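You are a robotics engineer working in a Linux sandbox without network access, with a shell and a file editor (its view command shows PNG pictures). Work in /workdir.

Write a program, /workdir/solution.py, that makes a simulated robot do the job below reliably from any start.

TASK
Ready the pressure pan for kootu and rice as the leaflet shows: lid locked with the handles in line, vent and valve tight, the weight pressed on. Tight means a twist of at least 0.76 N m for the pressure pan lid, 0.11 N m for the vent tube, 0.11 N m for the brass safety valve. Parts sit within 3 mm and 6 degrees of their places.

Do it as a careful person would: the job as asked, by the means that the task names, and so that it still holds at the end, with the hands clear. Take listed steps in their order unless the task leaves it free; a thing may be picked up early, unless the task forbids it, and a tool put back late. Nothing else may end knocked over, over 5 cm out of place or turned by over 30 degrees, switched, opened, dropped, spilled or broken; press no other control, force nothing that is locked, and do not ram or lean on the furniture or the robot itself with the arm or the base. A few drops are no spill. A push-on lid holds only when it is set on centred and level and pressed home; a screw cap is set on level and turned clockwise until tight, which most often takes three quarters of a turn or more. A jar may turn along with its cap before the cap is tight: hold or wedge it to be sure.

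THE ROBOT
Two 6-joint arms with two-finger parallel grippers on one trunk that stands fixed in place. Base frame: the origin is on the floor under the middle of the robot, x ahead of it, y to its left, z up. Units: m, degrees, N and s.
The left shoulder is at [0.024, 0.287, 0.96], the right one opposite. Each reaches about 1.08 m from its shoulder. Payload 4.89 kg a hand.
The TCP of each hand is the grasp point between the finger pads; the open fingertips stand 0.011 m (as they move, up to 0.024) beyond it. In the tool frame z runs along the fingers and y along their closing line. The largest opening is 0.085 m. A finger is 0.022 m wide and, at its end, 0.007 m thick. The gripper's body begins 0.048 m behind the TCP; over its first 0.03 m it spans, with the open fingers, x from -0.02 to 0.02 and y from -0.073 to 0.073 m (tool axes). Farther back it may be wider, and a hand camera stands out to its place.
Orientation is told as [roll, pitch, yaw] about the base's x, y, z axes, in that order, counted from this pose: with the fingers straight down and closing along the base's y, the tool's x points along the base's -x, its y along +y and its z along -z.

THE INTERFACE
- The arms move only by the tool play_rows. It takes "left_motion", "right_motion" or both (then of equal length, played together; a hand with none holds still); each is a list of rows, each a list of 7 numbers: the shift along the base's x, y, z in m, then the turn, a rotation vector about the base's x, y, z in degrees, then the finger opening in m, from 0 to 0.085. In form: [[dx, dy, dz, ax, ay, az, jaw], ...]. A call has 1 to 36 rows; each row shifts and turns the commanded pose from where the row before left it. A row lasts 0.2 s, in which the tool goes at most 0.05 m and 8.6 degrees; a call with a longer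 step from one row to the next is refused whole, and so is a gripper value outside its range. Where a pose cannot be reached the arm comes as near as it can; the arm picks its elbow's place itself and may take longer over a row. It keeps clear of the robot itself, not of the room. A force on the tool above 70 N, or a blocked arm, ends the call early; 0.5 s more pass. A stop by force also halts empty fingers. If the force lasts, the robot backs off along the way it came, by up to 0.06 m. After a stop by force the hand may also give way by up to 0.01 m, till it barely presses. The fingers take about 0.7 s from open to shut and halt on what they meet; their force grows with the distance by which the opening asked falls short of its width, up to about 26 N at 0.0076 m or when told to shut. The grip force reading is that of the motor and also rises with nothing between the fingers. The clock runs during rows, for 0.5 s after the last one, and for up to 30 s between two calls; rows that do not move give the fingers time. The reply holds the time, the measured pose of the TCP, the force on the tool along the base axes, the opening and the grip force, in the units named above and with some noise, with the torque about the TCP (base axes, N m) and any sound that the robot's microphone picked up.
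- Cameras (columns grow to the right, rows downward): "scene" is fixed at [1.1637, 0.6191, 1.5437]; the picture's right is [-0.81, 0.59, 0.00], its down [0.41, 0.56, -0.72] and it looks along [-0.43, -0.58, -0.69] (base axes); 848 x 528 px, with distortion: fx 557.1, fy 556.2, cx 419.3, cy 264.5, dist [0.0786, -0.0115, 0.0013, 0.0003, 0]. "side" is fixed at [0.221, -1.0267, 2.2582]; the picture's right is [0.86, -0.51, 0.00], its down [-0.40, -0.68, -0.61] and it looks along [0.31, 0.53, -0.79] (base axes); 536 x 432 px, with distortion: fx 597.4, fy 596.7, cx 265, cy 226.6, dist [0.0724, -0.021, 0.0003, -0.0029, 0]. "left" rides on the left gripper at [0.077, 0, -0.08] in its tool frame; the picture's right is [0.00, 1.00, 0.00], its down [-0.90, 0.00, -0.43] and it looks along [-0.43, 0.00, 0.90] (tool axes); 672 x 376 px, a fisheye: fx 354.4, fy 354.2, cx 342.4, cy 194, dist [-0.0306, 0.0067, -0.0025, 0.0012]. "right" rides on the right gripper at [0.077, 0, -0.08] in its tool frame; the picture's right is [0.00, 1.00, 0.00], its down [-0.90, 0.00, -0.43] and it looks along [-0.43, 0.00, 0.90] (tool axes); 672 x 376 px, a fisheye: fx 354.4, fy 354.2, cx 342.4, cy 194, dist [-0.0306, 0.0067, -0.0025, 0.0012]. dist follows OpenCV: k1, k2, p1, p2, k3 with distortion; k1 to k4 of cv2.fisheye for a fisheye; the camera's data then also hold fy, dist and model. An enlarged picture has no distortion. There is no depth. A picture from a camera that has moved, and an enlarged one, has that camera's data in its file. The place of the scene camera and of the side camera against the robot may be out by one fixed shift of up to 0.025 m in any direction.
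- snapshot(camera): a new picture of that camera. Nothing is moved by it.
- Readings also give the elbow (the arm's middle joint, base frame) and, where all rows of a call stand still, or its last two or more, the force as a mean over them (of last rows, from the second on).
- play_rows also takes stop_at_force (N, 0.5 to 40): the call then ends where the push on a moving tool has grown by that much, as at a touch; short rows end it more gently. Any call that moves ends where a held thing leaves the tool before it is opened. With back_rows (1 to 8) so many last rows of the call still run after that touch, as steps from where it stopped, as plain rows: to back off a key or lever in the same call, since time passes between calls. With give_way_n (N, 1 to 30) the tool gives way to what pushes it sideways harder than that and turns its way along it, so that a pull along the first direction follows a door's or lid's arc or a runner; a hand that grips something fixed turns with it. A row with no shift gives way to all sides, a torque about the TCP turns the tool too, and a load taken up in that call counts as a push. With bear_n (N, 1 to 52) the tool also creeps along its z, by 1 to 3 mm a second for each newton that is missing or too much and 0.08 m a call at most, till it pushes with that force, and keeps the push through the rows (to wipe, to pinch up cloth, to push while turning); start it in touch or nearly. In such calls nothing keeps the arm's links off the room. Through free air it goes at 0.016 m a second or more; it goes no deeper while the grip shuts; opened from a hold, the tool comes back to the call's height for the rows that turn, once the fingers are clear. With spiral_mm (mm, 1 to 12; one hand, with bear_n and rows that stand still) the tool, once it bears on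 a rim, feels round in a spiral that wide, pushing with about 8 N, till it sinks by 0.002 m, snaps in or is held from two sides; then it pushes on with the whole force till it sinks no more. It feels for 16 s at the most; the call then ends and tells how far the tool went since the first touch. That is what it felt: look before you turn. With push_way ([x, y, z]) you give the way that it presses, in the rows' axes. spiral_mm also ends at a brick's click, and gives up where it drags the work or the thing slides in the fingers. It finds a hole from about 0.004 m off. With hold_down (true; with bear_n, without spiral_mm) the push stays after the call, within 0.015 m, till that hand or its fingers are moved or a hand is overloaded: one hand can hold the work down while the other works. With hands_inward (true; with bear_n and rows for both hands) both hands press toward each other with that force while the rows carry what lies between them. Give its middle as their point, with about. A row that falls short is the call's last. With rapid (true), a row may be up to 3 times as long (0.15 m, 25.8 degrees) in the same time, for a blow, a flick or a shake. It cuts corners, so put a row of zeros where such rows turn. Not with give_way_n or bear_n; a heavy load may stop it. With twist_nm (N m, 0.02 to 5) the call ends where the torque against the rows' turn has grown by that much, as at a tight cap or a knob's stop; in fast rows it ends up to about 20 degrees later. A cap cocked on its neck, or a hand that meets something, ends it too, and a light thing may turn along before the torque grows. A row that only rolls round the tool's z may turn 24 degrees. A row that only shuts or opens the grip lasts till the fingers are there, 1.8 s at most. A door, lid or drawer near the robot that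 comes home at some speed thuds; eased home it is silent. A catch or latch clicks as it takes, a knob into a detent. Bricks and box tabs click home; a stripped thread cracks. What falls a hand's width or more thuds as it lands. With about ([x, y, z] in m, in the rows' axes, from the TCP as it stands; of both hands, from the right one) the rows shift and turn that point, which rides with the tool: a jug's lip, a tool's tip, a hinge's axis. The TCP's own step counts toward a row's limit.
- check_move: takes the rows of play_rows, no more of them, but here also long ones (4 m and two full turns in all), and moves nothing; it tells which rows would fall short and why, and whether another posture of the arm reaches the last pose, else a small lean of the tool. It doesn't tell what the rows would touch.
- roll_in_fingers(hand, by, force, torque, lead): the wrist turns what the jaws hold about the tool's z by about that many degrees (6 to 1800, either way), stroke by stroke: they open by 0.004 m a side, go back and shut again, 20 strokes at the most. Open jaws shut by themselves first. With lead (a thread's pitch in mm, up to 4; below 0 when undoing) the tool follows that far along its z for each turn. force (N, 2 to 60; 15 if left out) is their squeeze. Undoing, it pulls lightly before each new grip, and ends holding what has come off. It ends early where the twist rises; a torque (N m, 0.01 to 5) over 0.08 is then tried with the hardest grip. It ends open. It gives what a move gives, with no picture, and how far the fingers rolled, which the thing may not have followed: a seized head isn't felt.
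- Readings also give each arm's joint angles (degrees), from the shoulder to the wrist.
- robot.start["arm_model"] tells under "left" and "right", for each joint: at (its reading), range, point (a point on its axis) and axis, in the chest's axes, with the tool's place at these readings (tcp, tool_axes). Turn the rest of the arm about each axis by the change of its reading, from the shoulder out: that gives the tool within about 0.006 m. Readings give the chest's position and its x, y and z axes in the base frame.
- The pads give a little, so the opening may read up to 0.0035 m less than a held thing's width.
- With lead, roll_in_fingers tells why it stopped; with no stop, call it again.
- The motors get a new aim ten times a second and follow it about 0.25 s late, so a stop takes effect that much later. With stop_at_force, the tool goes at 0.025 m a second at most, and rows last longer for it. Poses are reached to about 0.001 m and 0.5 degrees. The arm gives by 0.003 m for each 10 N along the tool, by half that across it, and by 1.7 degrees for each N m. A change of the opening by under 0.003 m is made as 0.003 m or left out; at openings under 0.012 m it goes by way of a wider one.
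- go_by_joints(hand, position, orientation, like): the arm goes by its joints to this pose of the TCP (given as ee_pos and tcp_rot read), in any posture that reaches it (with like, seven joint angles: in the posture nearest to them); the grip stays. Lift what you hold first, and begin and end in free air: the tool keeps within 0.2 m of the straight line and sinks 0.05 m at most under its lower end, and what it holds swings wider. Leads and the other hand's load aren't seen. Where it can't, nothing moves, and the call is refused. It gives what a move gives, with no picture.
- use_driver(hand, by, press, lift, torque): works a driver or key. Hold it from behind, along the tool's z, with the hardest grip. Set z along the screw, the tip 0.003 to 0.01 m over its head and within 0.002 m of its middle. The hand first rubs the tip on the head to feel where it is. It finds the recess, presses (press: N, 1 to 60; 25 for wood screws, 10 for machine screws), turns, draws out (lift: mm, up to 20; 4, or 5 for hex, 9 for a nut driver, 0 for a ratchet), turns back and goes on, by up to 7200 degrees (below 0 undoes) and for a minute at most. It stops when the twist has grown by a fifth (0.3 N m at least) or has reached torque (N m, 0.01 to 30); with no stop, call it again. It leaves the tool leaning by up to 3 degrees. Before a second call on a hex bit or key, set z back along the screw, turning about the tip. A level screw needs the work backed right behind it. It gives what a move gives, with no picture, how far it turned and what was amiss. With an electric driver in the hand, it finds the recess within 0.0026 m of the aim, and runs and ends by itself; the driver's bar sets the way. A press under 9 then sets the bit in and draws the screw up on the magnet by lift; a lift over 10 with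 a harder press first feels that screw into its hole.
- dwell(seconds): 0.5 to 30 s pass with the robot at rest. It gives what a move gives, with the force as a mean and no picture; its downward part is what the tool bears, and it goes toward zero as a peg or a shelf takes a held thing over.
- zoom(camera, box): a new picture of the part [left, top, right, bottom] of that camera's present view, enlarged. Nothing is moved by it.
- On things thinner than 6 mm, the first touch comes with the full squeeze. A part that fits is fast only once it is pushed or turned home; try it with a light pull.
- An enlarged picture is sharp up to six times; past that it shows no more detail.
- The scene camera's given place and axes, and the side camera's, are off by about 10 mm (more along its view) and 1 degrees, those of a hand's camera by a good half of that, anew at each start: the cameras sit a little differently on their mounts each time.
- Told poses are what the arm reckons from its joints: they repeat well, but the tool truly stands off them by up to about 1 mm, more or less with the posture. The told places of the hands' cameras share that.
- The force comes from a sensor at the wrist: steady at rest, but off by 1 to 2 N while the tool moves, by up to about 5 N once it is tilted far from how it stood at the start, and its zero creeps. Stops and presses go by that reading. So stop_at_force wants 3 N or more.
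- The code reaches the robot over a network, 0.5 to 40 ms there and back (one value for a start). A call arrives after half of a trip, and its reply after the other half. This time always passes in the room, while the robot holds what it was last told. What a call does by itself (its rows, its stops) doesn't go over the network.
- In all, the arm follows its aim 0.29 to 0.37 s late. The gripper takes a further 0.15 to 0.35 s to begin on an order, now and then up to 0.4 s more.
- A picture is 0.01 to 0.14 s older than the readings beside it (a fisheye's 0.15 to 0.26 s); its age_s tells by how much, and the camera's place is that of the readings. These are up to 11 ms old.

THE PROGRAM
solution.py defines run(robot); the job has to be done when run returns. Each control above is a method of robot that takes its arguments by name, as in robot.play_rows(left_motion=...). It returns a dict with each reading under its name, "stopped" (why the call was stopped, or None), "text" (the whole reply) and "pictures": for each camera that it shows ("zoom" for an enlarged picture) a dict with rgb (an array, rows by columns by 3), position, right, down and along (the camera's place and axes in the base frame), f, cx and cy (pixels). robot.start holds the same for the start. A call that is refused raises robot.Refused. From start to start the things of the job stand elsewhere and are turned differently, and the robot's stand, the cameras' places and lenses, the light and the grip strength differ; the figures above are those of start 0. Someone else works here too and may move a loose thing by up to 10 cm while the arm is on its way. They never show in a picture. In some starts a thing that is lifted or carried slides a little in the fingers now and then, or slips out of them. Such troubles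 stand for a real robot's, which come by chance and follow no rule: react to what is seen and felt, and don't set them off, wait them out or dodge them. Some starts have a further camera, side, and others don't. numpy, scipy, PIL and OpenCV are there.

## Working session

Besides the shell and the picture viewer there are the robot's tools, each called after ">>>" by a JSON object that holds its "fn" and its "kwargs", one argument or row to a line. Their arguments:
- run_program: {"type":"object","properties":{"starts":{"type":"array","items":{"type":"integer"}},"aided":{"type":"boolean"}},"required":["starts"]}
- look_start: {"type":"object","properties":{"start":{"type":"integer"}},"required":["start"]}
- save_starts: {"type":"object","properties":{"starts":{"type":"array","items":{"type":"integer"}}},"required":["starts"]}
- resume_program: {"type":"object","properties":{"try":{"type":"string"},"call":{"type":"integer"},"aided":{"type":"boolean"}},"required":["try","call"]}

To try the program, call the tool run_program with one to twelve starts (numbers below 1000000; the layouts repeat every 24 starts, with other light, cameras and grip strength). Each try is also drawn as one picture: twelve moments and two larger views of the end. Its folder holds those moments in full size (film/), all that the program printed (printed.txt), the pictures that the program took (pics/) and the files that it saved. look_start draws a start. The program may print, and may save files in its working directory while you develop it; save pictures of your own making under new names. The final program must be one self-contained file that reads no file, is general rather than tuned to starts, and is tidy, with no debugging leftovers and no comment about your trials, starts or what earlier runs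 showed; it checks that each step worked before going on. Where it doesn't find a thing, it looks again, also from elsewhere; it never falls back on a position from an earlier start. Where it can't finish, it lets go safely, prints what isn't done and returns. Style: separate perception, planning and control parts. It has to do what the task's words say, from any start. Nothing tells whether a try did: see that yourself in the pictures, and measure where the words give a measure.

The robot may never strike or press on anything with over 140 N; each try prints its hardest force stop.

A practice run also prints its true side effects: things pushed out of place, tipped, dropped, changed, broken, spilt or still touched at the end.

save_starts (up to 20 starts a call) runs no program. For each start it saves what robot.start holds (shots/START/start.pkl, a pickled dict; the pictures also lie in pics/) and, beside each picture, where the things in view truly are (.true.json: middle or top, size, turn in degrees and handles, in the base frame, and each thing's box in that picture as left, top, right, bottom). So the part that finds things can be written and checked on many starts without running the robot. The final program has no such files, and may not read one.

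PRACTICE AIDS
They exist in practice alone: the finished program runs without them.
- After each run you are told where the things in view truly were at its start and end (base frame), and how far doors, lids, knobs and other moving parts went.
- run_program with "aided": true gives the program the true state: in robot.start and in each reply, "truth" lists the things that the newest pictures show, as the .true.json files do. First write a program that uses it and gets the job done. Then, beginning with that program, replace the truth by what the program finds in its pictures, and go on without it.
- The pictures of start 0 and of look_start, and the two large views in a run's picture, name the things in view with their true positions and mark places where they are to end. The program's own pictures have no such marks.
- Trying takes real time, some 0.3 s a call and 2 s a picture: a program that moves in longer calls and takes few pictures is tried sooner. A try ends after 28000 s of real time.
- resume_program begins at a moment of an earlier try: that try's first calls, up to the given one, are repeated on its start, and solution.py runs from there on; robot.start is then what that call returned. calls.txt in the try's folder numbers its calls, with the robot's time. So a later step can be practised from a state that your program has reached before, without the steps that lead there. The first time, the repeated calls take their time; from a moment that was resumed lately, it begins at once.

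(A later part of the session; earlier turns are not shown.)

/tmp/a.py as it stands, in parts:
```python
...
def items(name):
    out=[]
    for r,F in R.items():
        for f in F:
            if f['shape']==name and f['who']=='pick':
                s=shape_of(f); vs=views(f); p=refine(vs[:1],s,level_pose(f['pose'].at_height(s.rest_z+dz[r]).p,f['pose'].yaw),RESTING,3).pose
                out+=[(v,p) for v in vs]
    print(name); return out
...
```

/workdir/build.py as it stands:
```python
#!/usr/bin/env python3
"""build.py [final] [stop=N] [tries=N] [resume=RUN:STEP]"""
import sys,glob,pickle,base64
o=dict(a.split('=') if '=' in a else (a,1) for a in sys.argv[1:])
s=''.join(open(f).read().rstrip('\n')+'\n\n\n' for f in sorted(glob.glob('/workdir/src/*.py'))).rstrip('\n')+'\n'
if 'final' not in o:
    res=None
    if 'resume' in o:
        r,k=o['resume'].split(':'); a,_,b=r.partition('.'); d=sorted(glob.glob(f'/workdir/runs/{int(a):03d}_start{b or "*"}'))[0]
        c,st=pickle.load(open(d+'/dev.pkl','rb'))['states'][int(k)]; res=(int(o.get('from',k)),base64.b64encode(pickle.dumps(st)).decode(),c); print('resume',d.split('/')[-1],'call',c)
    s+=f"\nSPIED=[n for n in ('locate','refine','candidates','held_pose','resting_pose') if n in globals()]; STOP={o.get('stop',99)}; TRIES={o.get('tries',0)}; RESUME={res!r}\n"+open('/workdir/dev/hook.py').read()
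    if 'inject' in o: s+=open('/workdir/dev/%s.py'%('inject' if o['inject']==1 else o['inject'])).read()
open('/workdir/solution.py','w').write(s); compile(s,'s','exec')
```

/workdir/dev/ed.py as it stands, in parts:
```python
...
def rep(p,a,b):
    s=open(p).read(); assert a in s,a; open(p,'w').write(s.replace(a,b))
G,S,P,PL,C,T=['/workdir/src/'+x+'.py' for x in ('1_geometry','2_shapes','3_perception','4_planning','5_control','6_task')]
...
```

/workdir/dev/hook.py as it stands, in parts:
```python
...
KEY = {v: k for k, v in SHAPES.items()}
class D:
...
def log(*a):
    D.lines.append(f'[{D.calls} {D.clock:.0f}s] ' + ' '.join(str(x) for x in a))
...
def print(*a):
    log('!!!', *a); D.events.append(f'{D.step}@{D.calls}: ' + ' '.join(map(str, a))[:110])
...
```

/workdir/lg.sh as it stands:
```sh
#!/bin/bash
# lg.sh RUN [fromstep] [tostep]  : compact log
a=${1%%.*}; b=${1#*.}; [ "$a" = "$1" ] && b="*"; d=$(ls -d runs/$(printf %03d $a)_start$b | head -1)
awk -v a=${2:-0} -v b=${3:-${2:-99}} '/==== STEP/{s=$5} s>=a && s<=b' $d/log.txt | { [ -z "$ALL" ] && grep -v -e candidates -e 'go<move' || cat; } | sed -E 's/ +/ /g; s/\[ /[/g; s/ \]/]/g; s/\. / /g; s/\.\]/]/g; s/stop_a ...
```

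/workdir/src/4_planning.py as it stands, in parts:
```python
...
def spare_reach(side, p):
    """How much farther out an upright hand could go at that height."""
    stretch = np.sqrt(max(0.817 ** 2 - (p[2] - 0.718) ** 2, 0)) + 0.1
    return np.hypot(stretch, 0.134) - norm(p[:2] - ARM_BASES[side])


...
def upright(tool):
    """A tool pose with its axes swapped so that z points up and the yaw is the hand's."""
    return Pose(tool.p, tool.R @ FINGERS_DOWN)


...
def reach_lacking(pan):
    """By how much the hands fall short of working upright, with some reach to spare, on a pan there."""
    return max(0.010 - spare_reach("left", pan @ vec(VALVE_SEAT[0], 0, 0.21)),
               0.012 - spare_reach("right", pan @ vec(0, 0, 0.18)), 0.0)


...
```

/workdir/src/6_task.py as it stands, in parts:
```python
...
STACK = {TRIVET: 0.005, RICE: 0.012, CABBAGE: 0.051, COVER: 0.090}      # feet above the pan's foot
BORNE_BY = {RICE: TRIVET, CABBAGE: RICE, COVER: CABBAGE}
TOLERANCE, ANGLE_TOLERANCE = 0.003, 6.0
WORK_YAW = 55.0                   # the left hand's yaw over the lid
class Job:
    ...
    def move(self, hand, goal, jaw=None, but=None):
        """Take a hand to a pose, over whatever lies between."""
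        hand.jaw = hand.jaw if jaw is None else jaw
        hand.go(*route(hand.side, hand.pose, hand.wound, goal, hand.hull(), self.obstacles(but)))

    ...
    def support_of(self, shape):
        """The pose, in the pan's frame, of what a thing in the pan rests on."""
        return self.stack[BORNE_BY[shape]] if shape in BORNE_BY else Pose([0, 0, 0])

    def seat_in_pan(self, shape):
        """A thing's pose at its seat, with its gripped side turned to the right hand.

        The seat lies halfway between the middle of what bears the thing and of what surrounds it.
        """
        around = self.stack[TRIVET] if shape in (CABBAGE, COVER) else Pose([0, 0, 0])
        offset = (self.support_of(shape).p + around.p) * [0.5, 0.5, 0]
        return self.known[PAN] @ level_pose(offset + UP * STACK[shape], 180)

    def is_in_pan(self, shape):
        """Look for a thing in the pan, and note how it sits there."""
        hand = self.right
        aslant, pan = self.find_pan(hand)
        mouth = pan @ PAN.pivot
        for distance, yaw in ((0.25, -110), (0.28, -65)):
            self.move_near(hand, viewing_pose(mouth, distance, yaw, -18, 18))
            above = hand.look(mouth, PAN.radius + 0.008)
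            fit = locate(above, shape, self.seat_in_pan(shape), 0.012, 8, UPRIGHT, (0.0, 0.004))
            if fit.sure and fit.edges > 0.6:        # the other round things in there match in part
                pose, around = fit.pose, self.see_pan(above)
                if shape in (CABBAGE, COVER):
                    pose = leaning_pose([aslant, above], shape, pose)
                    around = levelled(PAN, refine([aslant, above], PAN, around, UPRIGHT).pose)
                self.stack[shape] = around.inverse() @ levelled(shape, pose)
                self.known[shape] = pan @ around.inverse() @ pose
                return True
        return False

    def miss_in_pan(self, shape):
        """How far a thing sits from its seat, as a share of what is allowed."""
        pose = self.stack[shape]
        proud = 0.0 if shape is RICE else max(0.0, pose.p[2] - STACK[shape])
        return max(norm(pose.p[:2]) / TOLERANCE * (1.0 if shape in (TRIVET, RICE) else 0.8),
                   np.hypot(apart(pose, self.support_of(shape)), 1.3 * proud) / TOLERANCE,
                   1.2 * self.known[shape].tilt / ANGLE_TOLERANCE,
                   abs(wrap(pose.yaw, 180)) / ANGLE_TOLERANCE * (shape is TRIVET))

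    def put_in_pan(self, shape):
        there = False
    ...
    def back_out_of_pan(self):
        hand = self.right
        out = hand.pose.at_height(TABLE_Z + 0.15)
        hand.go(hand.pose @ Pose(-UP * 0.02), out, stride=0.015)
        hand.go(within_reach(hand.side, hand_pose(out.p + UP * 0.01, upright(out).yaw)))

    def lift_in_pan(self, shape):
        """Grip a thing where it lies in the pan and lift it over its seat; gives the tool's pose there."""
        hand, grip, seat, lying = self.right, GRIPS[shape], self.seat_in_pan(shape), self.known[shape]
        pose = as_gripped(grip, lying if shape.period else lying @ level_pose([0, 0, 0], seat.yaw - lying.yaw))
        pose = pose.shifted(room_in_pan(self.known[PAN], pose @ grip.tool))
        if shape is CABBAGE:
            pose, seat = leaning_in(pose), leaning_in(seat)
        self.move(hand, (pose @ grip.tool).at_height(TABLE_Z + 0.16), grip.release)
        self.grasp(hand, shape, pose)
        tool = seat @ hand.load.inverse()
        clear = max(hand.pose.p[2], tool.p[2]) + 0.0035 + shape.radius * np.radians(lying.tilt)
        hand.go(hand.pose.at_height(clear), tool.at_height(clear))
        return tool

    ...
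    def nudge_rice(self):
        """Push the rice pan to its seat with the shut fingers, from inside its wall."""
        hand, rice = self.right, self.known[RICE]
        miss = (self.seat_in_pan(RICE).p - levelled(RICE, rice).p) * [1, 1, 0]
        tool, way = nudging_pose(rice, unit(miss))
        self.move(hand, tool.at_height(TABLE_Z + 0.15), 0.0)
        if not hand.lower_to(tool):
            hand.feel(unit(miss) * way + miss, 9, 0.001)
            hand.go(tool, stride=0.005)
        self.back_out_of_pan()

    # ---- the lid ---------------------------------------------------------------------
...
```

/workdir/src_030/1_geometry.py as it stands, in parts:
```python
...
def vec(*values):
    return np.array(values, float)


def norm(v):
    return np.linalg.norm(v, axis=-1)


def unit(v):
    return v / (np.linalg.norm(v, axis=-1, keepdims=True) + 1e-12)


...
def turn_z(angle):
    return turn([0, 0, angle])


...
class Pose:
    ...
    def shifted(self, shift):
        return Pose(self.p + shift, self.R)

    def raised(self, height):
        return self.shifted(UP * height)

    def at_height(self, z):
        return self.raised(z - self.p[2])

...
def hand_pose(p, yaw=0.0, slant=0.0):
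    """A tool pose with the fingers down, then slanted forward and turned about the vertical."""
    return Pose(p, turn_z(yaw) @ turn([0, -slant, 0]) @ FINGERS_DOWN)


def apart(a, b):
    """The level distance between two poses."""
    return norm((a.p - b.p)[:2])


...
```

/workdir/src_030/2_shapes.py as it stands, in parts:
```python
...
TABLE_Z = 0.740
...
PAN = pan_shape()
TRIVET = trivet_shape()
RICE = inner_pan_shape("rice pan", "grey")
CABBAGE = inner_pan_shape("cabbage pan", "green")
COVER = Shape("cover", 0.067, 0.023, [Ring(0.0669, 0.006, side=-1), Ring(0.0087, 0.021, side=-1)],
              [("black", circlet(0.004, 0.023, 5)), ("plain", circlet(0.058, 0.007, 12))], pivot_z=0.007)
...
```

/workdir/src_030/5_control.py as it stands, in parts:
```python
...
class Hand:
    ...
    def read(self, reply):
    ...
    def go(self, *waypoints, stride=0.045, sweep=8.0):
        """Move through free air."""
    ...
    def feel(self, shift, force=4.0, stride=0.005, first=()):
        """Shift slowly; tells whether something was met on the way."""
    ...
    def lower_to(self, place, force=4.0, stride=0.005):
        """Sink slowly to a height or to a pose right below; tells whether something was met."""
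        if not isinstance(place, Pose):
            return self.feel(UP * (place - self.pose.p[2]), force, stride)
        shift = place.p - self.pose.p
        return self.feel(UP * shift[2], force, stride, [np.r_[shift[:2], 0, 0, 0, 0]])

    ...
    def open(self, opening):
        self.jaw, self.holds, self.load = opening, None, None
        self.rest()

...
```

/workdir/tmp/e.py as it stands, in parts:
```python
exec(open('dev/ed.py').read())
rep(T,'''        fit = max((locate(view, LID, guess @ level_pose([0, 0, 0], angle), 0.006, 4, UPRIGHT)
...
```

```bash
cd /workdir && python3 tmp/stk.py COVER 026 032 035; python3 tmp/stk.py RICE 032 035 | cut -c1-170
```

```text
26.102 | e+0.0+0.9 r0.4 z-0.6 t0/T-0+1 r+0+0 z+0 t0
26.120 | e+0.7+0.5 r1.1 z-1.0 t0/T+0+1 r+0-1 z+0 t0
26.121 | e+0.9+1.0 r0.8 z-1.1 t0/T+0+1 r+0-1 z+0 t0
26.122 | e+1.9+0.3 r1.4 z-1.5 t0/T+1+0 r+0+1 z+0 t0
26.123 | e+0.3+1.4 r0.2 z-2.0 t0/T+0+1 r+0+0 z+0 t0
26.124 | e-0.1+0.9 r1.6 z-1.6 t0/T+0+1 r-1+1 z+0 t0
26.125 | e-0.8+2.3 r1.1 z-1.6 t0/T-1+1 r-1-1 z+0 t0
26.132 | e-0.4+0.0 r1.2 z-1.4 t0/T-1-1 r-1+0 z+0 t0
26.137 | e-1.0-1.9 r1.6 z+1.3 t0/T+0-1 r+1+2 z+3 t5
26.138 | e+2.5+0.8 r1.0 z-1.2 t0/T+1-1 r+0+0 z+0 t0 | e+1.8+0.1 r0.1 z-1.0 t0/T+1-1 r+0+0 z+0 t0
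26.139 | e+1.0+0.3 r1.3 z-1.2 t0/T+2+1 r+1-1 z+0 t0
26.143 | e+2.3+0.8 r0.4 z+0.2 t0/T+1+0 r+0-1 z+2 t1
32.276 | e+1.0+0.6 r0.9 z+0.0 t0/T+1+0 r+1+1 z+0 t0
32.277 | e+1.5+1.7 r1.1 z-0.6 t0/T+1+2 r+1+1 z+0 t0
32.278 | e+1.0-0.4 r1.0 z-0.3 t0/T+2-0 r+0-1 z+0 t0
32.279 | e-0.1+1.1 r0.6 z-0.4 t0/T-1+1 r-1+0 z+0 t0
32.280 | e+1.7+1.2 r0.6 z-0.2 t0/T+1+1 r+0+0 z+0 t0
32.281 | e+1.9-0.2 r1.3 z-0.1 t0/T+1-0 r+1-1 z+0 t0
32.282 | e+2.3+1.1 r0.5 z+0.0 t0/T+2+0 r+1-1 z+0 t0
32.283 | e+2.7+0.5 r1.7 z+0.0 t0/T+3+1 r+2+1 z+0 t0 | e+1.5+1.0 r1.2 z+0.1 t0/T+1+1 r+0+1 z+0 t0
32.284 | e+1.5-0.6 r0.8 z-0.5 t0/T+0+0 r-1+1 z+0 t0
32.286 | e+1.1+0.8 r0.1 z-0.1 t0/T+0+1 r+0+0 z+0 t0
32.287 | e+2.0+0.5 r1.9 z+3.2 t0/T+1+0 r+0+0 z+4 t0 | e+1.0+0.3 r1.0 z+1.1 t0/T+0+0 r-1+0 z+2 t0
35.112 | e+0.2-0.1 r0.6 z-0.4 t0/T-1+0 r-1+0 z+0 t0
35.284 | e+1.7+1.0 r0.4 z-0.3 t0/T+2+0 r+0-1 z+0 t0
35.285 | e+0.4+1.4 r0.9 z-0.4 t0/T+0+1 r+1+1 z+0 t0
35.300 | e+1.2+0.4 r1.3 z+0.0 t0/T+1+0 r+1+1 z+0 t0
35.301 | e+0.2+1.3 r1.2 z-0.4 t0/T-1+1 r-1-1 z+0 t0
35.302 | e+2.1+0.6 r0.7 z-0.2 t0/T+2-1 r+0+0 z+0 t0
35.303 | e+3.2+1.0 r1.5 z-0.2 t0/T+3+1 r+1+1 z+0 t0 | e+2.0-0.7 r1.0 z-0.3 t0/T+1-1 r-1-1 z+0 t0
35.304 | e+2.0-1.0 r1.9 z+1.7 t1/T+2+0 r+1+1 z+2 t2 | e+0.2-0.1 r3.0 z+1.6 t2/T+0+1 r-1+2 z+2 t2 | e+0.1-0.5 r2.6 z+2.2 t1/T+0+0 r-1+1 z+3 t2 | e+0.7+0.0 r2.9 z+2.2 t1/T+1+1 r+0+2 z+3 t2
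35.305 | e-0.7+0.1 r1.4 z-0.1 t0/T-1-0 r+0+2 z+0 t0
35.306 | e+2.4-0.4 r1.1 z-0.1 t0/T+2-1 r+0-1 z+0 t0
35.307 | e+1.1+0.0 r1.8 z-0.2 t0/T+2-0 r+1+1 z+0 t0
32.276 | e+0.1-0.7 r2.0 z-0.7 t0/T+0-1 r+0-3 z+0 t0
32.277 | e+1.5-1.7 r2.6 z-0.6 t0/T+1-1 r+0-2 z+0 t0 | e+0.5+1.7 r1.1 z-0.3 t0/T+0+2 r-1+1 z+0 t0
32.278 | e+1.5-2.8 r2.3 z-0.4 t0/T+1-4 r+1-2 z+0 t0 | e-0.1+0.4 r1.3 z-0.1 t0/T+0-0 r+0+1 z+0 t0
32.279 | e+0.3-0.1 r0.6 z+0.0 t0/T+0+0 r+0-1 z+0 t0
32.280 | e+1.1-0.2 r0.4 z-0.1 t0/T+1-1 r+0+0 z+0 t0
32.281 | e-0.5-0.3 r0.6 z-0.5 t0/T-0-0 r-1+2 z+0 t0
32.282 | e+1.4+0.1 r0.6 z-0.3 t0/T+2-0 r+0-1 z+0 t0
32.283 | e+1.8-1.4 r2.4 z-0.3 t0/T+2-1 r+0-2 z+0 t0 | e+0.6+0.9 r0.9 z-0.1 t0/T+1+1 r-1+0 z+0 t0
32.284 | e-0.7-0.4 r1.6 z-0.2 t0/T-1-1 r-2+0 z+0 t0
32.286 | e+1.7-1.4 r2.0 z-0.5 t0/T+1-1 r+0-2 z+0 t0 | e+0.4+0.5 r1.2 z-0.4 t0/T+0+1 r-1+0 z+0 t0
32.287 | e+2.3+2.2 r1.9 z-0.5 t0/T+2+2 r+1+1 z+0 t0 | e+1.4+1.2 r0.8 z-0.3 t0/T+1+1 r+0+0 z+0 t0
35.112 | e-0.2-2.6 r2.1 z-0.2 t0/T-1-2 r-1-2 z+0 t0 | e+0.3-0.2 r0.8 z-0.2 t0/T+0+1 r+0+1 z+0 t0
35.284 | e+0.5+0.2 r1.1 z-0.4 t0/T+0+0 r-1+1 z+0 t0
35.285 | e+1.1+5.3 r3.6 z-0.8 t0/T+0+5 r+0+3 z+0 t0 | e+0.6+2.3 r0.7 z-0.3 t0/T+0+2 r+0+0 z+0 t0 | e+0.5+1.8 r0.4 z-0.1 t0/T+0+1 r+0-1 z+0 t0
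35.300 | e-0.5-1.6 r2.0 z+0.0 t0/T-1-2 r-1-2 z+0 t0
35.301 | e+0.1+1.8 r1.6 z-0.8 t0/T-1+1 r+0+3 z+0 t0
35.302 | e+0.6-1.1 r1.8 z-0.7 t0/T+0-2 r+0-1 z+0 t0
35.303 | e+1.4-1.6 r2.0 z-1.0 t0/T+1-2 r+0-2 z+0 t0
35.304 | e+0.3-1.0 r1.6 z+0.1 t0/T+0-1 r+1-2 z+0 t0
35.305 | e+0.0+3.5 r2.6 z-0.7 t0/T-1+4 r-1+3 z+0 t0 | e+0.2+0.5 r0.4 z-0.2 t0/T+0+1 r+0+0 z+0 t0
35.306 | e+1.9+2.0 r2.1 z-0.4 t0/T+2+1 r+0+2 z+0 t0 | e+1.0-0.2 r0.6 z-0.3 t0/T+1-1 r-1+0 z+0 t0
35.307 | e+0.4-0.8 r1.8 z-0.2 t0/T+1-1 r+0-2 z+0 t0
35.60 | e+1.5+2.7 r2.0 z-0.8 t0/T+1+2 r+0+2 z+0 t0 | e+1.5+2.7 r2.0 z-0.9 t0/T+1+2 r+0+2 z+0 t0 | e+1.4+2.8 r2.1 z+0.0 t0/T+1+2 r+0+2 z+0 t0 | e+1.4+2.7 r2.0 z-0.9 t0/T+1
```

```bash
cd /workdir && for s in 285 305 306 112 303 301; do echo $s; ./lg.sh 35.$s 3 3 | grep -e held_pose -e 'lower_to<lower_into' -e 'open<leave' -e back_out | head -5 | cut -c1-190 | sed -E 's/^\[[^]]*\] //; s/lower_to<lower_into_pan/low/'; done
```

```text
285
#41 held_pose RICE 024_right [801.3 25.8 867] y-1.4 t1.1 e0.74 c0.92 dg [-0.9 -0.6 -2.5] err [0.3 0.8 -1] -0.0 0.2s
R low {sf: 5} [801.8 -31.2 840.6] [-11.8 0.4 -2.1] w3.5 F [-1.2 -1.4 -3.6] => RICE[803 24 776] y-86 t13
R low {sf: 3} [802.7 -31.9 831.1] [-11.8 0.4 -2.1] w3.5 F [-1 -1.3 -3.4] => RICE[804 24 767] y-86 t13
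R open<leave [802.1 -31.2 831] [-11.8 0.4 -2.1] w12.7 F [-0.9 -1 -1] => TRIVET[804 26 745] y-2 t0 RICE[804 29 752] y-89 t0
R go<back_out_of_pan [802.6 -31 890] [-11.8 0.4 -2.1] w12.7 F [-1.3 -1.4 -0.3] 
305
#35 held_pose RICE 021_right [809.7 47.2 868.6] y1.5 t1.6 e0.70 c0.92 dg [0.1 -0.5 -1.1] err [0.7 0.2 -0.4] -0.0 3.0s
R low {sf: 5} [812.3 -9.5 838.3] [-11.7 0.8 1.6] w3.6 F [-0.4 0.5 -3.7] => RICE[810 47 775] y-84 t13
R low {sf: 3} [813.2 -10.3 829.8] [-11.7 0.8 1.6] w3.6 F [-0.3 0.6 -3.9] => RICE[811 47 766] y-84 t13
R open<leave [813.3 -10.3 829.9] [-11.7 0.8 1.6] w12.8 F [-0.5 0.5 -1.6] => TRIVET[811 48 745] y3 t0 RICE[810 51 752] y-86 t0
R go<back_out_of_pan [813.1 -9.7 889.9] [-11.7 0.8 1.6] w12.8 F [-0.7 0.6 -0.6] 
306
#38 held_pose RICE 023_right [783.8 -10.2 868.3] y-2.9 t1.6 e0.70 c0.93 dg [0.1 -0.9 -1.3] err [0.8 -0.2 0.3] 0.0 3.6s
R low {sf: 5} [781.1 -66.6 838.9] [-11.6 0.4 -2.7] w3.8 F [-0.6 1.3 -3.1] => RICE[783 -10 776] y-91 t13
R low {sf: 3} [779.4 -66 829.1] [-11.6 0.4 -2.7] w3.8 F [-0.9 0.7 -3.3] => RICE[781 -9 766] y-91 t13
R open<leave [779.7 -66.1 829.1] [-11.6 0.4 -2.7] w12.9 F [-0.6 0.7 -0.8] => RICE[784 -8 752] y-96 t0
R go<back_out_of_pan [779.7 -66 890.3] [-11.6 0.4 -2.7] w12.9 F [-0.9 0.3 0] 
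112
#49 held_pose RICE 030_right [799.4 11.9 862.1] y0.1 t5.3 e0.64 c0.92 dg [0.2 -3.2 -7.7] err [1.4 -2.1 0.1] -0.0 2.7s
R low {sf: 5} [800.1 -41.9 841.7] [-7.8 1.3 -0.1] w4.3 F [-0.7 -0.4 -3.3] => RICE[799 16 774] y-87 t12
R low {sf: 3} [800.2 -42.6 833] [-7.8 1.2 -0.1] w4.3 F [-0.8 0.2 -3.8] => RICE[799 15 766] y-87 t12
R open<leave [800.2 -42.3 832.9] [-7.8 1.2 -0.1] w12.7 F [-0.7 0.1 -1.1] => RICE[799 14 752] y-87 t0
R go<back_out_of_pan [799.9 -42.4 889.5] [-7.8 1.2 -0.1] w12.7 F [-0.6 0.4 -0.4] 
303
#37 held_pose RICE 022_right [767.5 -36.8 868.8] y-1.7 t0.4 e0.75 c0.92 dg [0.3 -0.6 -1.2] err [0.5 0.2 0.8] -0.0 0.2s
R low {sf: 5} [764.7 -92.7 838.6] [-13.1 -0.3 -1.9] w4.0 F [0.2 -0.5 -3.5] => RICE[766 -37 775] y-91 t14
R low {sf: 3} [764.7 -92.3 829.7] [-13 -0.3 -1.9] w4.0 F [0.4 -0.4 -3] => RICE[766 -36 766] y-91 t14
R open<leave [764.8 -92.5 829.8] [-13 -0.3 -1.9] w12.7 F [0.4 -0.7 -0.4] => RICE[766 -38 752] y-91 t0
R go<back_out_of_pan [765.2 -92.7 889.9] [-13 -0.3 -1.9] w12.7 F [0.5 -0.6 0.1] 
301
#42 held_pose RICE 025_right [800.5 22.7 868] y-1.4 t1.4 e0.68 c0.92 dg [-0 -0.7 -2] err [0.5 -0.3 -0] -0.0 2.7s
R low {sf: 5} [799.8 -34.2 839.1] [-11.6 0.7 -1.2] w4.1 F [0.2 -0.8 -3.6] => RICE[800 22 775] y-89 t13
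R low {sf: 3} [798.9 -35.2 830] [-11.6 0.7 -1.2] w4.1 F [-0.3 -0.4 -3.7] => RICE[799 21 766] y-89 t13
R open<leave [799 -35.2 830] [-11.6 0.7 -1.2] w12.8 F [-0.3 -0.2 -1.3] => TRIVET[800 21 745] y-1 t0 RICE[800 24 752] y-91 t0
R go<back_out_of_pan [799.1 -34.8 889.7] [-11.6 0.7 -1.2] w12.8 F [-0.1 -0.2 -0.6] 
```

```bash
cd /workdir && cat > tmp/bias.py <<'E'
import glob,re,sys,numpy as np,collections
np.set_printoptions(precision=2,suppress=True)
A=collections.defaultdict(list)
for d in sorted(sum((glob.glob(f'runs/{a}*/log.txt') for a in sys.argv[1:]),[])):
    step=0; R=collections.defaultdict(list)
    for l in open(d):
        m=re.search(r'STEP (\d+)',l); step=int(m[1]) if m else step
        if not 2<=step<=5: continue
        m=re.search(r'#\d+ (\w+) (\w+) \d+_(\w+) \[([^]]*)\].* e(\S+) c\S+ dg \[([^]]*)\] err \[([^]]*)\]',l)
        if m:
            e=np.array(m[7].split(),float); dg=np.array(m[6].split(),float)
            if np.abs(e).max()>4: continue
            R[m[1]+' '+m[2]+' '+m[3]].append(e)
            if m[1]=='locate' and m[2]=='PAN': R['known PAN'].append(e-dg)
    for k,v in R.items(): A[k]+=[np.r_[x,x-np.mean(R['locate PAN zoom'],0)] for x in v]
for k,v in sorted(A.items()):
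    if len(v)>8: print('%-28s'%k,len(v),np.mean(v,0)[:3],np.std(v,0)[:3],'rel',np.mean(v,0)[3:],np.std(v,0)[3:])
E
python3 tmp/bias.py 032 035
```

```text
held_pose CABBAGE right      22 [ 0.07 -0.31 -0.55] [0.73 0.64 0.8 ] rel [ 0.08 -0.17 -1.09] [0.72 0.52 0.56]
held_pose COVER right        22 [-0.16 -0.04  1.  ] [0.55 0.42 0.67] rel [-0.15  0.1   0.46] [0.46 0.6  0.43]
held_pose RICE right         23 [ 0.39  0.06 -0.3 ] [0.71 0.85 0.83] rel [ 0.38  0.21 -0.86] [0.65 0.72 0.63]
held_pose TRIVET right       23 [-0.8  -0.3   0.58] [0.55 0.59 0.69] rel [-0.77 -0.18  0.03] [0.53 0.38 0.54]
known PAN                    217 [0.18 0.   0.  ] [0.79 0.59 0.  ] rel [ 0.13  0.11 -0.59] [0.35 0.37 0.53]
locate CABBAGE right         22 [-0.09 -0.7   0.21] [0.61 0.63 0.59] rel [-0.08 -0.55 -0.34] [0.44 0.58 0.29]
locate CABBAGE zoom          33 [ 0.07  0.03 -0.07] [0.63 0.63 0.63] rel [ 0.01  0.06 -0.69] [0.43 0.44 0.14]
locate COVER right           24 [-0.17 -0.25  0.55] [0.6  0.44 0.56] rel [-0.18 -0.1   0.  ] [0.52 0.42 0.23]
locate COVER zoom            28 [ 0.13 -0.03 -0.4 ] [0.68 0.61 0.81] rel [-0.05  0.03 -1.12] [0.47 0.55 0.34]
locate PAN right             92 [-0.45 -0.19  0.25] [0.63 0.54 0.56] rel [-0.46 -0.06 -0.3 ] [0.32 0.34 0.27]
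locate PAN zoom              125 [ 0.08 -0.09  0.61] [0.65 0.63 0.57] rel [-0. -0.  0.] [0.16 0.27 0.13]
locate RICE right            32 [-0.27 -0.46 -0.3 ] [0.61 0.81 0.5 ] rel [-0.19 -0.5  -0.88] [0.62 0.78 0.38]
locate RICE zoom             38 [0.01 0.01 0.14] [0.53 0.72 0.57] rel [-0.03  0.17 -0.39] [0.28 0.46 0.29]
locate TRIVET right          25 [-0.34  0.5   0.14] [0.54 0.9  0.46] rel [-0.32  0.63 -0.42] [0.4  0.71 0.31]
locate TRIVET zoom           26 [0.   0.03 0.8 ] [0.75 0.65 0.61] rel [-0.07  0.11  0.19] [0.36 0.41 0.15]
refine CABBAGE right         22 [ 0.12 -0.03  0.02] [0.59 0.55 0.58] rel [ 0.13  0.11 -0.53] [0.41 0.5  0.29]
refine COVER right           24 [ 0.28 -0.02  0.39] [0.59 0.49 0.57] rel [ 0.27  0.13 -0.16] [0.53 0.45 0.25]
refine PAN zoom              206 [0.01 0.06 0.61] [0.69 0.65 0.65] rel [-0.07  0.11 -0.02] [0.23 0.37 0.24]
refine RICE right            32 [-0.06 -0.07  0.16] [0.61 0.69 0.4 ] rel [ 0.02 -0.1  -0.42] [0.52 0.64 0.18]
refine TRIVET right          27 [0.03 0.4  0.02] [0.45 1.13 0.39] rel [ 0.01  0.51 -0.53] [0.31 0.99 0.16]
resting_pose CABBAGE zoom    22 [0.02 0.02 0.2 ] [0.64 0.56 0.41] rel [ 0.03  0.16 -0.34] [0.4 0.5 0.3]
resting_pose COVER zoom      26 [ 0.45 -0.05  0.25] [0.6  0.5  0.42] rel [ 0.46  0.12 -0.29] [0.51 0.44 0.17]
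resting_pose PAN zoom        145 [0.03 0.07 0.43] [0.67 0.65 0.37] rel [-0.05  0.13 -0.19] [0.24 0.39 0.26]
resting_pose RICE zoom       32 [-0.2   0.03  0.35] [0.65 0.71 0.32] rel [-0.12 -0.01 -0.22] [0.54 0.65 0.2 ]
resting_pose TRIVET zoom     27 [0.08 0.4  0.26] [0.44 1.12 0.3 ] rel [ 0.06  0.51 -0.3 ] [0.3  0.99 0.22]
```

```bash
cd /workdir && cat dev/ed.py && cat dev/inject.py | head -30 && python3 - <<'E'
exec(open('dev/ed.py').read())
rep(T,'''        pose = self.stack[shape]
        proud = 0.0 if shape is RICE else max(0.0, pose.p[2] - STACK[shape])
        return max(norm(pose.p[:2]) / TOLERANCE * (1.0 if shape in (TRIVET, RICE) else 0.8),
                   np.hypot(apart(pose, self.support_of(shape)), 1.3 * proud) / TOLERANCE,
                   1.2 * self.known[shape].tilt / ANGLE_TOLERANCE,
''','''        pose = self.stack[shape]
        off_axis, off_support = norm(pose.p[:2]), apart(pose, self.support_of(shape))
        miss, proud = max(off_axis, off_support), pose.p[2] - STACK[shape]
        if shape in NESTING:            # sunk into the rim below it, it is centred there
            riding = max(0.9 * TOLERANCE, np.hypot(off_support, proud)) if proud > 0.0006 else 0.0
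            miss = max(0.8 * off_axis, riding)
        return max(max(miss, proud) / TOLERANCE, 1.2 * self.known[shape].tilt / ANGLE_TOLERANCE,
''')
rep(T,'''TOLERANCE, ANGLE_TOLERANCE =''','''NESTING = (CABBAGE, COVER)
TOLERANCE, ANGLE_TOLERANCE =''')
rep(T,"self.stack[TRIVET] if shape in (CABBAGE, COVER) else","self.stack[TRIVET] if shape in NESTING else")
rep(T,"                if shape in (CABBAGE, COVER):","                if shape in NESTING:")
rep(T,'''        clear = max(hand.pose.p[2], tool.p[2]) + 0.0035 + shape.radius * np.radians(lying.tilt)
''','''        lift = 0.001 if shape is CABBAGE else 0.0035        # held by one side, it must stay in its nest
        clear = max(hand.pose.p[2], tool.p[2]) + lift + shape.radius * np.radians(lying.tilt)
''')
rep(T,'''        self.move(hand, tool.at_height(TABLE_Z + 0.15), 0.0)
        if not hand.lower_to(tool):
            hand.feel(unit(miss) * way + miss, 9, 0.001)
            hand.go(tool, stride=0.005)
        self.back_out_of_pan()
''','''        over_pan = hand_pose(rice.at_height(TABLE_Z + 0.16).p, upright(tool).yaw)
        self.move(hand, over_pan, 0.0)
        hand.go(tool.raised(0.025), stride=0.015)
        if not hand.lower_to(tool):
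            hand.feel(unit(miss) * way + miss, 9, 0.001)
            hand.go(tool, stride=0.005)
        hand.go(tool.raised(0.025), over_pan, stride=0.015)
''')
rep(PL,'0.012 - spare_reach("right", pan @ vec(0, 0, 0.18))','0.022 - spare_reach("right", pan @ vec(0, 0, 0.18))')
E
cat > dev/inj2.py <<'E'
_miss = Job.miss_in_pan; _seat = Job.seat_in_pan
CNT = Counter(); RNG = np.random.default_rng()
def miss_in_pan(self, shape):
    m = _miss(self, shape); CNT[shape] += 1; log('MISS', KEY[shape], round(m, 2))
    if shape is RICE and CNT[shape] == 1:
        a = RNG.choice([RNG.uniform(0, 360), RNG.uniform(190, 270)]); D.push = turn_z(a) @ vec(0.004, 0, 0); log('PUSH', a)
        return 0.99
    D.push = vec(0, 0, 0)
    return max(m, 0.8) if shape is CABBAGE and CNT[shape] < 3 else m
D.push = vec(0, 0, 0)
Job.miss_in_pan = miss_in_pan
_nudge = Job.nudge_rice
def nudge_rice(self):
    Job.seat_in_pan = lambda s, sh: _seat(s, sh).shifted(D.push)
    try: _nudge(self)
    finally: Job.seat_in_pan = _seat
Job.nudge_rice = nudge_rice
E
./build.py stop=6 inject=inj2
```

```text
def sub(p,a,b,new):
    s=open(p).read(); i=s.index(a); j=s.index(b,i+1) if b else len(s); open(p,'w').write(s[:i]+new+s[j:])
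def rep(p,a,b):
    s=open(p).read(); assert a in s,a; open(p,'w').write(s.replace(a,b))
G,S,P,PL,C,T=['/workdir/src/'+x+'.py' for x in ('1_geometry','2_shapes','3_perception','4_planning','5_control','6_task')]
H='/workdir/dev/hook.py'

# ---------------------------------------------------------------- DEV: own misplacements, to try the corrections
_pick, _lock = Job.pick, Job.lock_lid
class I: done = set()
def pick(self, h, shape):
    k = int(self.known[PAN].p[0] > .8)
    shift = {LID: [(0, .07), (0.03, 0)], RED_WASHER: [(.03, 0), (-.005, .034)], BLACK_WASHER: [(.03, 0), (.028, .02)]}.get(shape)
    if shift and shape not in I.done:
        I.done.add(shape); _pick(self, h, shape)
        h.go(h.pose.shifted([*shift[k], 0]))
        h.lower_to(h.pose.p[2] - (0.015 if shape.small else 0.026), 4, 0.002); s = Slip(shape, h.pose @ h.load); h.open(GRIPS[shape].opening)
        raise s
    _pick(self, h, shape)
def lock_lid(self):
    if 'l' not in I.done:
        I.done.add('l'); self.turn_lid(38)
    _lock(self)
Job.pick, Job.lock_lid = pick, lock_lid
```

>>> {"fn": "run_program", "kwargs": {
  "starts": [60,304,302,300,284,305,308,309],
  "aided": true
}}

```text
start 60: the program ran to its end; ended at 469 s after 218 calls; force stops 0; side effects: none; picture: runs/036_start60/film.png
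truly, at the start (base frame, m): pressure pan middle [0.806, 0.11, 0.796], turned 179.0 degrees; lifting trivet middle [0.707, -0.133, 0.794], turned -90.0 degrees; rice pan middle [0.698, -0.331, 0.766], turned -90.0 degrees; cabbage pan middle [0.88, -0.15, 0.766], turned -90.0 degrees; flat pan cover middle [0.871, -0.33, 0.755], turned -90.0 degrees; red washer middle [0.688, 0.564, 0.754], turned -91.0 degrees; black washer middle [0.686, 0.424, 0.754], turned -91.0 degrees; pressure pan lid middle [0.846, 0.422, 0.769], turned -91.0 degrees; vent tube middle [0.687, 0.494, 0.765], turned -91.0 degrees; brass safety valve middle [0.685, 0.354, 0.752], turned -91.0 degrees; small whistle weight middle [0.684, 0.284, 0.767], turned -91.0 degrees; teal tray middle [0.796, 0.422, 0.748], turned -91.0 degrees
truly, at the end (base frame, m): pressure pan middle [0.72, 0.079, 0.796], turned -179.0 degrees; lifting trivet middle [0.786, 0.081, 0.795], turned 0.0 degrees; rice pan middle [0.786, 0.08, 0.774], turned -90.0 degrees; cabbage pan middle [0.786, 0.08, 0.813], turned -78.0 degrees; flat pan cover middle [0.786, 0.08, 0.842], turned -92.0 degrees; red washer middle [0.688, 0.564, 0.754], turned -91.0 degrees; black washer middle [0.686, 0.424, 0.754], turned -91.0 degrees; pressure pan lid middle [0.846, 0.422, 0.769], turned -91.0 degrees; vent tube middle [0.687, 0.494, 0.765], turned -91.0 degrees; brass safety valve middle [0.685, 0.354, 0.752], turned -91.0 degrees; small whistle weight middle [0.684, 0.284, 0.767], turned -91.0 degrees; teal tray middle [0.786, -0.231, 0.746], turned -90.0 degrees; leaflet middle [1.122, 0.081, 0.873], turned -80.0 degrees
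4@102: Trouble: the cabbage pan slipped out of the fingers. | calls 218 pics 56 531s

start 304: the program ran to its end; ended at 463 s after 204 calls; force stops 0; side effects: none; picture: runs/036_start304/film.png
truly, at the start (base frame, m): pressure pan middle [0.85, 0.001, 0.796], turned -179.0 degrees; lifting trivet middle [0.772, -0.22, 0.794], turned -89.0 degrees; rice pan middle [0.766, -0.418, 0.766], turned -89.0 degrees; cabbage pan middle [0.945, -0.234, 0.766], turned -89.0 degrees; flat pan cover middle [0.939, -0.414, 0.755], turned -89.0 degrees; red washer middle [0.737, 0.455, 0.754], turned -90.0 degrees; black washer middle [0.737, 0.315, 0.754], turned -90.0 degrees; pressure pan lid middle [0.897, 0.316, 0.769], turned -90.0 degrees; vent tube middle [0.737, 0.385, 0.765], turned -90.0 degrees; brass safety valve middle [0.737, 0.245, 0.752], turned -90.0 degrees; small whistle weight middle [0.737, 0.175, 0.767], turned -90.0 degrees
truly, at the end (base frame, m): pressure pan middle [0.733, 0.02, 0.796], turned -180.0 degrees; lifting trivet middle [0.799, 0.02, 0.795], turned 0.0 degrees; rice pan middle [0.8, 0.022, 0.774], turned -90.0 degrees; cabbage pan middle [0.8, 0.022, 0.813], turned -92.0 degrees; flat pan cover middle [0.799, 0.021, 0.843], turned -89.0 degrees; red washer middle [0.737, 0.455, 0.754], turned -90.0 degrees; black washer middle [0.737, 0.315, 0.754], turned -90.0 degrees; pressure pan lid middle [0.897, 0.316, 0.769], turned -90.0 degrees; vent tube middle [0.737, 0.385, 0.765], turned -90.0 degrees; brass safety valve middle [0.737, 0.245, 0.752], turned -90.0 degrees; small whistle weight middle [0.737, 0.175, 0.767], turned -90.0 degrees; teal tray middle [0.852, -0.316, 0.746], turned -89.0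 degrees; leaflet middle [1.175, -0.023, 0.873], turned -92.0 degrees; teal tray middle [0.847, 0.315, 0.748], turned -90.0 degrees
 | calls 204 pics 50 504s

start 302: the program ran to its end; ended at 340 s after 152 calls; force stops 0; side effects: none; picture: runs/036_start302/film.png
truly, at the start (base frame, m): pressure pan middle [0.805, 0.102, 0.796], turned 177.0 degrees; lifting trivet middle [0.719, -0.12, 0.794], turned -92.0 degrees; rice pan middle [0.702, -0.318, 0.766], turned -92.0 degrees; cabbage pan middle [0.891, -0.145, 0.766], turned -92.0 degrees; flat pan cover middle [0.874, -0.324, 0.755], turned -92.0 degrees; red washer middle [0.694, 0.578, 0.754], turned -93.0 degrees; black washer middle [0.687, 0.438, 0.754], turned -93.0 degrees; pressure pan lid middle [0.847, 0.431, 0.769], turned -93.0 degrees; vent tube middle [0.69, 0.508, 0.765], turned -93.0 degrees; brass safety valve middle [0.684, 0.368, 0.752], turned -93.0 degrees; small whistle weight middle [0.68, 0.298, 0.767], turned -93.0 degrees; teal tray middle [0.797, 0.433, 0.748], turned -93.0 degrees
truly, at the end (base frame, m): pressure pan middle [0.716, 0.087, 0.796], turned 176.0 degrees; lifting trivet middle [0.783, 0.08, 0.795], turned 176.0 degrees; rice pan middle [0.783, 0.082, 0.774], turned -97.0 degrees; cabbage pan middle [0.784, 0.081, 0.813], turned -100.0 degrees; flat pan cover middle [0.783, 0.082, 0.841], turned -97.0 degrees; red washer middle [0.694, 0.578, 0.754], turned -93.0 degrees; black washer middle [0.687, 0.438, 0.754], turned -93.0 degrees; pressure pan lid middle [0.847, 0.431, 0.769], turned -93.0 degrees; vent tube middle [0.69, 0.508, 0.765], turned -93.0 degrees; brass safety valve middle [0.684, 0.368, 0.752], turned -93.0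 degrees; small whistle weight middle [0.68, 0.298, 0.767], turned -93.0 degrees; teal tray middle [0.793, -0.221, 0.746], turned -92.0 degrees; leaflet middle [1.123, 0.095, 0.873], turned -94.0 degrees
 | calls 152 pics 41 393s

start 300: the program ran to its end; ended at 352 s after 156 calls; force stops 0; side effects: none; picture: runs/036_start300/film.png
truly, at the start (base frame, m): pressure pan middle [0.806, 0.11, 0.796], turned 179.0 degrees; lifting trivet middle [0.707, -0.133, 0.794], turned -90.0 degrees; rice pan middle [0.698, -0.331, 0.766], turned -90.0 degrees; cabbage pan middle [0.88, -0.15, 0.766], turned -90.0 degrees; flat pan cover middle [0.871, -0.33, 0.755], turned -90.0 degrees; red washer middle [0.688, 0.564, 0.754], turned -91.0 degrees; black washer middle [0.686, 0.424, 0.754], turned -91.0 degrees; pressure pan lid middle [0.846, 0.422, 0.769], turned -91.0 degrees; vent tube middle [0.687, 0.494, 0.765], turned -91.0 degrees; brass safety valve middle [0.685, 0.354, 0.752], turned -91.0 degrees; small whistle weight middle [0.684, 0.284, 0.767], turned -91.0 degrees; teal tray middle [0.786, -0.231, 0.746], turned -90.0 degrees; teal tray middle [0.796, 0.422, 0.748], turned -91.0 degrees
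truly, at the end (base frame, m): pressure pan middle [0.722, 0.074, 0.796], turned 178.0 degrees; lifting trivet middle [0.787, 0.072, 0.795], turned -3.0 degrees; rice pan middle [0.789, 0.072, 0.774], turned -93.0 degrees; cabbage pan middle [0.789, 0.07, 0.813], turned -92.0 degrees; flat pan cover middle [0.789, 0.071, 0.841], turned -93.0 degrees; red washer middle [0.688, 0.564, 0.754], turned -91.0 degrees; black washer middle [0.686, 0.424, 0.754], turned -91.0 degrees; pressure pan lid middle [0.846, 0.422, 0.769], turned -91.0 degrees; vent tube middle [0.687, 0.494, 0.765], turned -91.0 degrees; brass safety valve middle [0.685, 0.354, 0.752], turned -91.0 degrees; small whistle weight middle [0.684, 0.284, 0.767], turned -91.0 degrees; teal tray middle [0.786, -0.231, 0.746], turned -90.0 degrees; leaflet middle [1.122, 0.081, 0.873], turned -80.0 degrees
 | calls 156 pics 43 426s

start 284: the program ran to its end; ended at 359 s after 154 calls; force stops 0; side effects: none; picture: runs/036_start284/film.png
truly, at the start (base frame, m): pressure pan middle [0.807, 0.044, 0.796], turned 179.0 degrees; lifting trivet middle [0.725, -0.172, 0.794], turned -93.0 degrees; rice pan middle [0.704, -0.369, 0.766], turned -93.0 degrees; cabbage pan middle [0.897, -0.2, 0.766], turned -93.0 degrees; flat pan cover middle [0.877, -0.379, 0.755], turned -93.0 degrees; red washer middle [0.687, 0.505, 0.754], turned -90.0 degrees; black washer middle [0.687, 0.365, 0.754], turned -90.0 degrees; pressure pan lid middle [0.847, 0.366, 0.769], turned -90.0 degrees; vent tube middle [0.687, 0.435, 0.765], turned -90.0 degrees; brass safety valve middle [0.687, 0.295, 0.752], turned -90.0 degrees; small whistle weight middle [0.687, 0.225, 0.767], turned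 -90.0 degrees; teal tray middle [0.797, 0.365, 0.748], turned -90.0 degrees; teal tray middle [0.797, -0.274, 0.746], turned -93.0 degrees
truly, at the end (base frame, m): pressure pan middle [0.738, 0.043, 0.796], turned 178.0 degrees; lifting trivet middle [0.806, 0.042, 0.795], turned 177.0 degrees; rice pan middle [0.807, 0.04, 0.774], turned -97.0 degrees; cabbage pan middle [0.806, 0.04, 0.813], turned -104.0 degrees; flat pan cover middle [0.806, 0.04, 0.841], turned -98.0 degrees; red washer middle [0.687, 0.505, 0.754], turned -90.0 degrees; black washer middle [0.687, 0.365, 0.754], turned -90.0 degrees; pressure pan lid middle [0.847, 0.366, 0.769], turned -90.0 degrees; vent tube middle [0.687, 0.435, 0.765], turned -90.0 degrees; brass safety valve middle [0.687, 0.295, 0.752], turned -90.0 degrees; small whistle weight middle [0.687, 0.225, 0.767], turned -90.0 degrees; leaflet middle [1.122, 0.034, 0.873], turned -91.0 degrees; teal tray middle [0.797, -0.274, 0.746], turned -93.0 degrees
 | calls 154 pics 41 415s

start 305: the program ran to its end; ended at 470 s after 212 calls; force stops 0; side effects: none; picture: runs/036_start305/film.png
truly, at the start (base frame, m): pressure pan middle [0.799, 0.044, 0.796], turned -177.0 degrees; lifting trivet middle [0.714, -0.189, 0.794], turned -87.0 degrees; rice pan middle [0.715, -0.387, 0.766], turned -87.0 degrees; cabbage pan middle [0.888, -0.198, 0.766], turned -87.0 degrees; flat pan cover middle [0.887, -0.378, 0.755], turned -87.0 degrees; red washer middle [0.688, 0.502, 0.754], turned -88.0 degrees; black washer middle [0.693, 0.362, 0.754], turned -88.0 degrees; pressure pan lid middle [0.853, 0.368, 0.769], turned -88.0 degrees; vent tube middle [0.691, 0.432, 0.765], turned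 -88.0 degrees; brass safety valve middle [0.695, 0.292, 0.752], turned -88.0 degrees; small whistle weight middle [0.698, 0.222, 0.767], turned -88.0 degrees; teal tray middle [0.803, 0.366, 0.748], turned -88.0 degrees
truly, at the end (base frame, m): pressure pan middle [0.739, 0.042, 0.796], turned -179.0 degrees; lifting trivet middle [0.805, 0.044, 0.795], turned 2.0 degrees; rice pan middle [0.805, 0.044, 0.774], turned -82.0 degrees; cabbage pan middle [0.805, 0.042, 0.814], turned -82.0 degrees; flat pan cover middle [0.805, 0.043, 0.843], turned -85.0 degrees; red washer middle [0.688, 0.502, 0.754], turned -88.0 degrees; black washer middle [0.693, 0.362, 0.754], turned -88.0 degrees; pressure pan lid middle [0.853, 0.368, 0.769], turned -88.0 degrees; vent tube middle [0.691, 0.432, 0.765], turned -88.0 degrees; brass safety valve middle [0.695, 0.292, 0.752], turned -88.0 degrees; small whistle weight middle [0.698, 0.222, 0.767], turned -88.0 degrees; leaflet middle [1.119, 0.027, 0.873], turned -89.0 degrees; teal tray middle [0.797, -0.283, 0.746], turned -87.0 degrees
5@152: Trouble: the cover is no longer where it was seen. | calls 212 pics 53 518s

start 308: the program ran to its end; ended at 446 s after 201 calls; force stops 0; side effects: none; picture: runs/036_start308/film.png
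truly, at the start (base frame, m): pressure pan middle [0.807, 0.044, 0.796], turned 179.0 degrees; lifting trivet middle [0.725, -0.172, 0.794], turned -93.0 degrees; rice pan middle [0.704, -0.369, 0.766], turned -93.0 degrees; cabbage pan middle [0.897, -0.2, 0.766], turned -93.0 degrees; flat pan cover middle [0.877, -0.379, 0.755], turned -93.0 degrees; red washer middle [0.687, 0.505, 0.754], turned -90.0 degrees; black washer middle [0.687, 0.365, 0.754], turned -90.0 degrees; pressure pan lid middle [0.847, 0.366, 0.769], turned -90.0 degrees; vent tube middle [0.687, 0.435, 0.765], turned -90.0 degrees; brass safety valve middle [0.687, 0.295, 0.752], turned -90.0 degrees; small whistle weight middle [0.687, 0.225, 0.767], turned -90.0 degrees; teal tray middle [0.797, -0.274, 0.746], turned -93.0 degrees; teal tray middle [0.797, 0.365, 0.748], turned -90.0 degrees
truly, at the end (base frame, m): pressure pan middle [0.739, 0.044, 0.796], turned 178.0 degrees; lifting trivet middle [0.807, 0.042, 0.795], turned 177.0 degrees; rice pan middle [0.809, 0.042, 0.774], turned -99.0 degrees; cabbage pan middle [0.808, 0.042, 0.813], turned -103.0 degrees; flat pan cover middle [0.807, 0.042, 0.844], turned -96.0 degrees; red washer middle [0.687, 0.505, 0.754], turned -90.0 degrees; black washer middle [0.687, 0.365, 0.754], turned -90.0 degrees; pressure pan lid middle [0.847, 0.366, 0.769], turned -90.0 degrees; vent tube middle [0.687, 0.435, 0.765], turned -90.0 degrees; brass safety valve middle [0.687, 0.295, 0.752], turned -90.0 degrees; small whistle weight middle [0.687, 0.225, 0.767], turned -90.0 degrees; leaflet middle [1.122, 0.034, 0.873], turned -91.0 degrees; teal tray middle [0.797, -0.274, 0.746], turned -93.0 degrees
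 | calls 201 pics 49 502s

start 309: the program ran to its end; ended at 465 s after 207 calls; force stops 0; side effects: none; picture: runs/036_start309/film.png
truly, at the start (base frame, m): pressure pan middle [0.862, 0.0, 0.796], turned -180.0 degrees; lifting trivet middle [0.762, -0.238, 0.794], turned -86.0 degrees; rice pan middle [0.765, -0.436, 0.766], turned -86.0 degrees; cabbage pan middle [0.936, -0.244, 0.766], turned -86.0 degrees; flat pan cover middle [0.938, -0.424, 0.755], turned -86.0 degrees; red washer middle [0.726, 0.462, 0.754], turned -86.0 degrees; black washer middle [0.736, 0.322, 0.754], turned -86.0 degrees; pressure pan lid middle [0.896, 0.334, 0.769], turned -86.0 degrees; vent tube middle [0.731, 0.392, 0.765], turned -86.0 degrees; brass safety valve middle [0.741, 0.252, 0.752], turned -86.0 degrees; small whistle weight middle [0.746, 0.182, 0.767], turned -86.0 degrees; teal tray middle [0.846, 0.33, 0.748], turned -86.0 degrees
truly, at the end (base frame, m): pressure pan middle [0.739, 0.026, 0.796], turned 178.0 degrees; lifting trivet middle [0.807, 0.024, 0.795], turned -1.0 degrees; rice pan middle [0.806, 0.024, 0.774], turned -84.0 degrees; cabbage pan middle [0.804, 0.023, 0.815], turned -84.0 degrees; flat pan cover middle [0.805, 0.023, 0.844], turned -88.0 degrees; red washer middle [0.726, 0.462, 0.754], turned -86.0 degrees; black washer middle [0.736, 0.322, 0.754], turned -86.0 degrees; pressure pan lid middle [0.896, 0.334, 0.769], turned -86.0 degrees; vent tube middle [0.731, 0.392, 0.765], turned -86.0 degrees; brass safety valve middle [0.741, 0.252, 0.752], turned -86.0 degrees; small whistle weight middle [0.746, 0.182, 0.767], turned -86.0 degrees; leaflet middle [1.145, -0.004, 0.873], turned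 -89.0 degrees; teal tray middle [0.846, -0.33, 0.746], turned -86.0 degrees; teal tray middle [0.846, 0.33, 0.748], turned -86.0 degrees
 | calls 207 pics 52 533s
```

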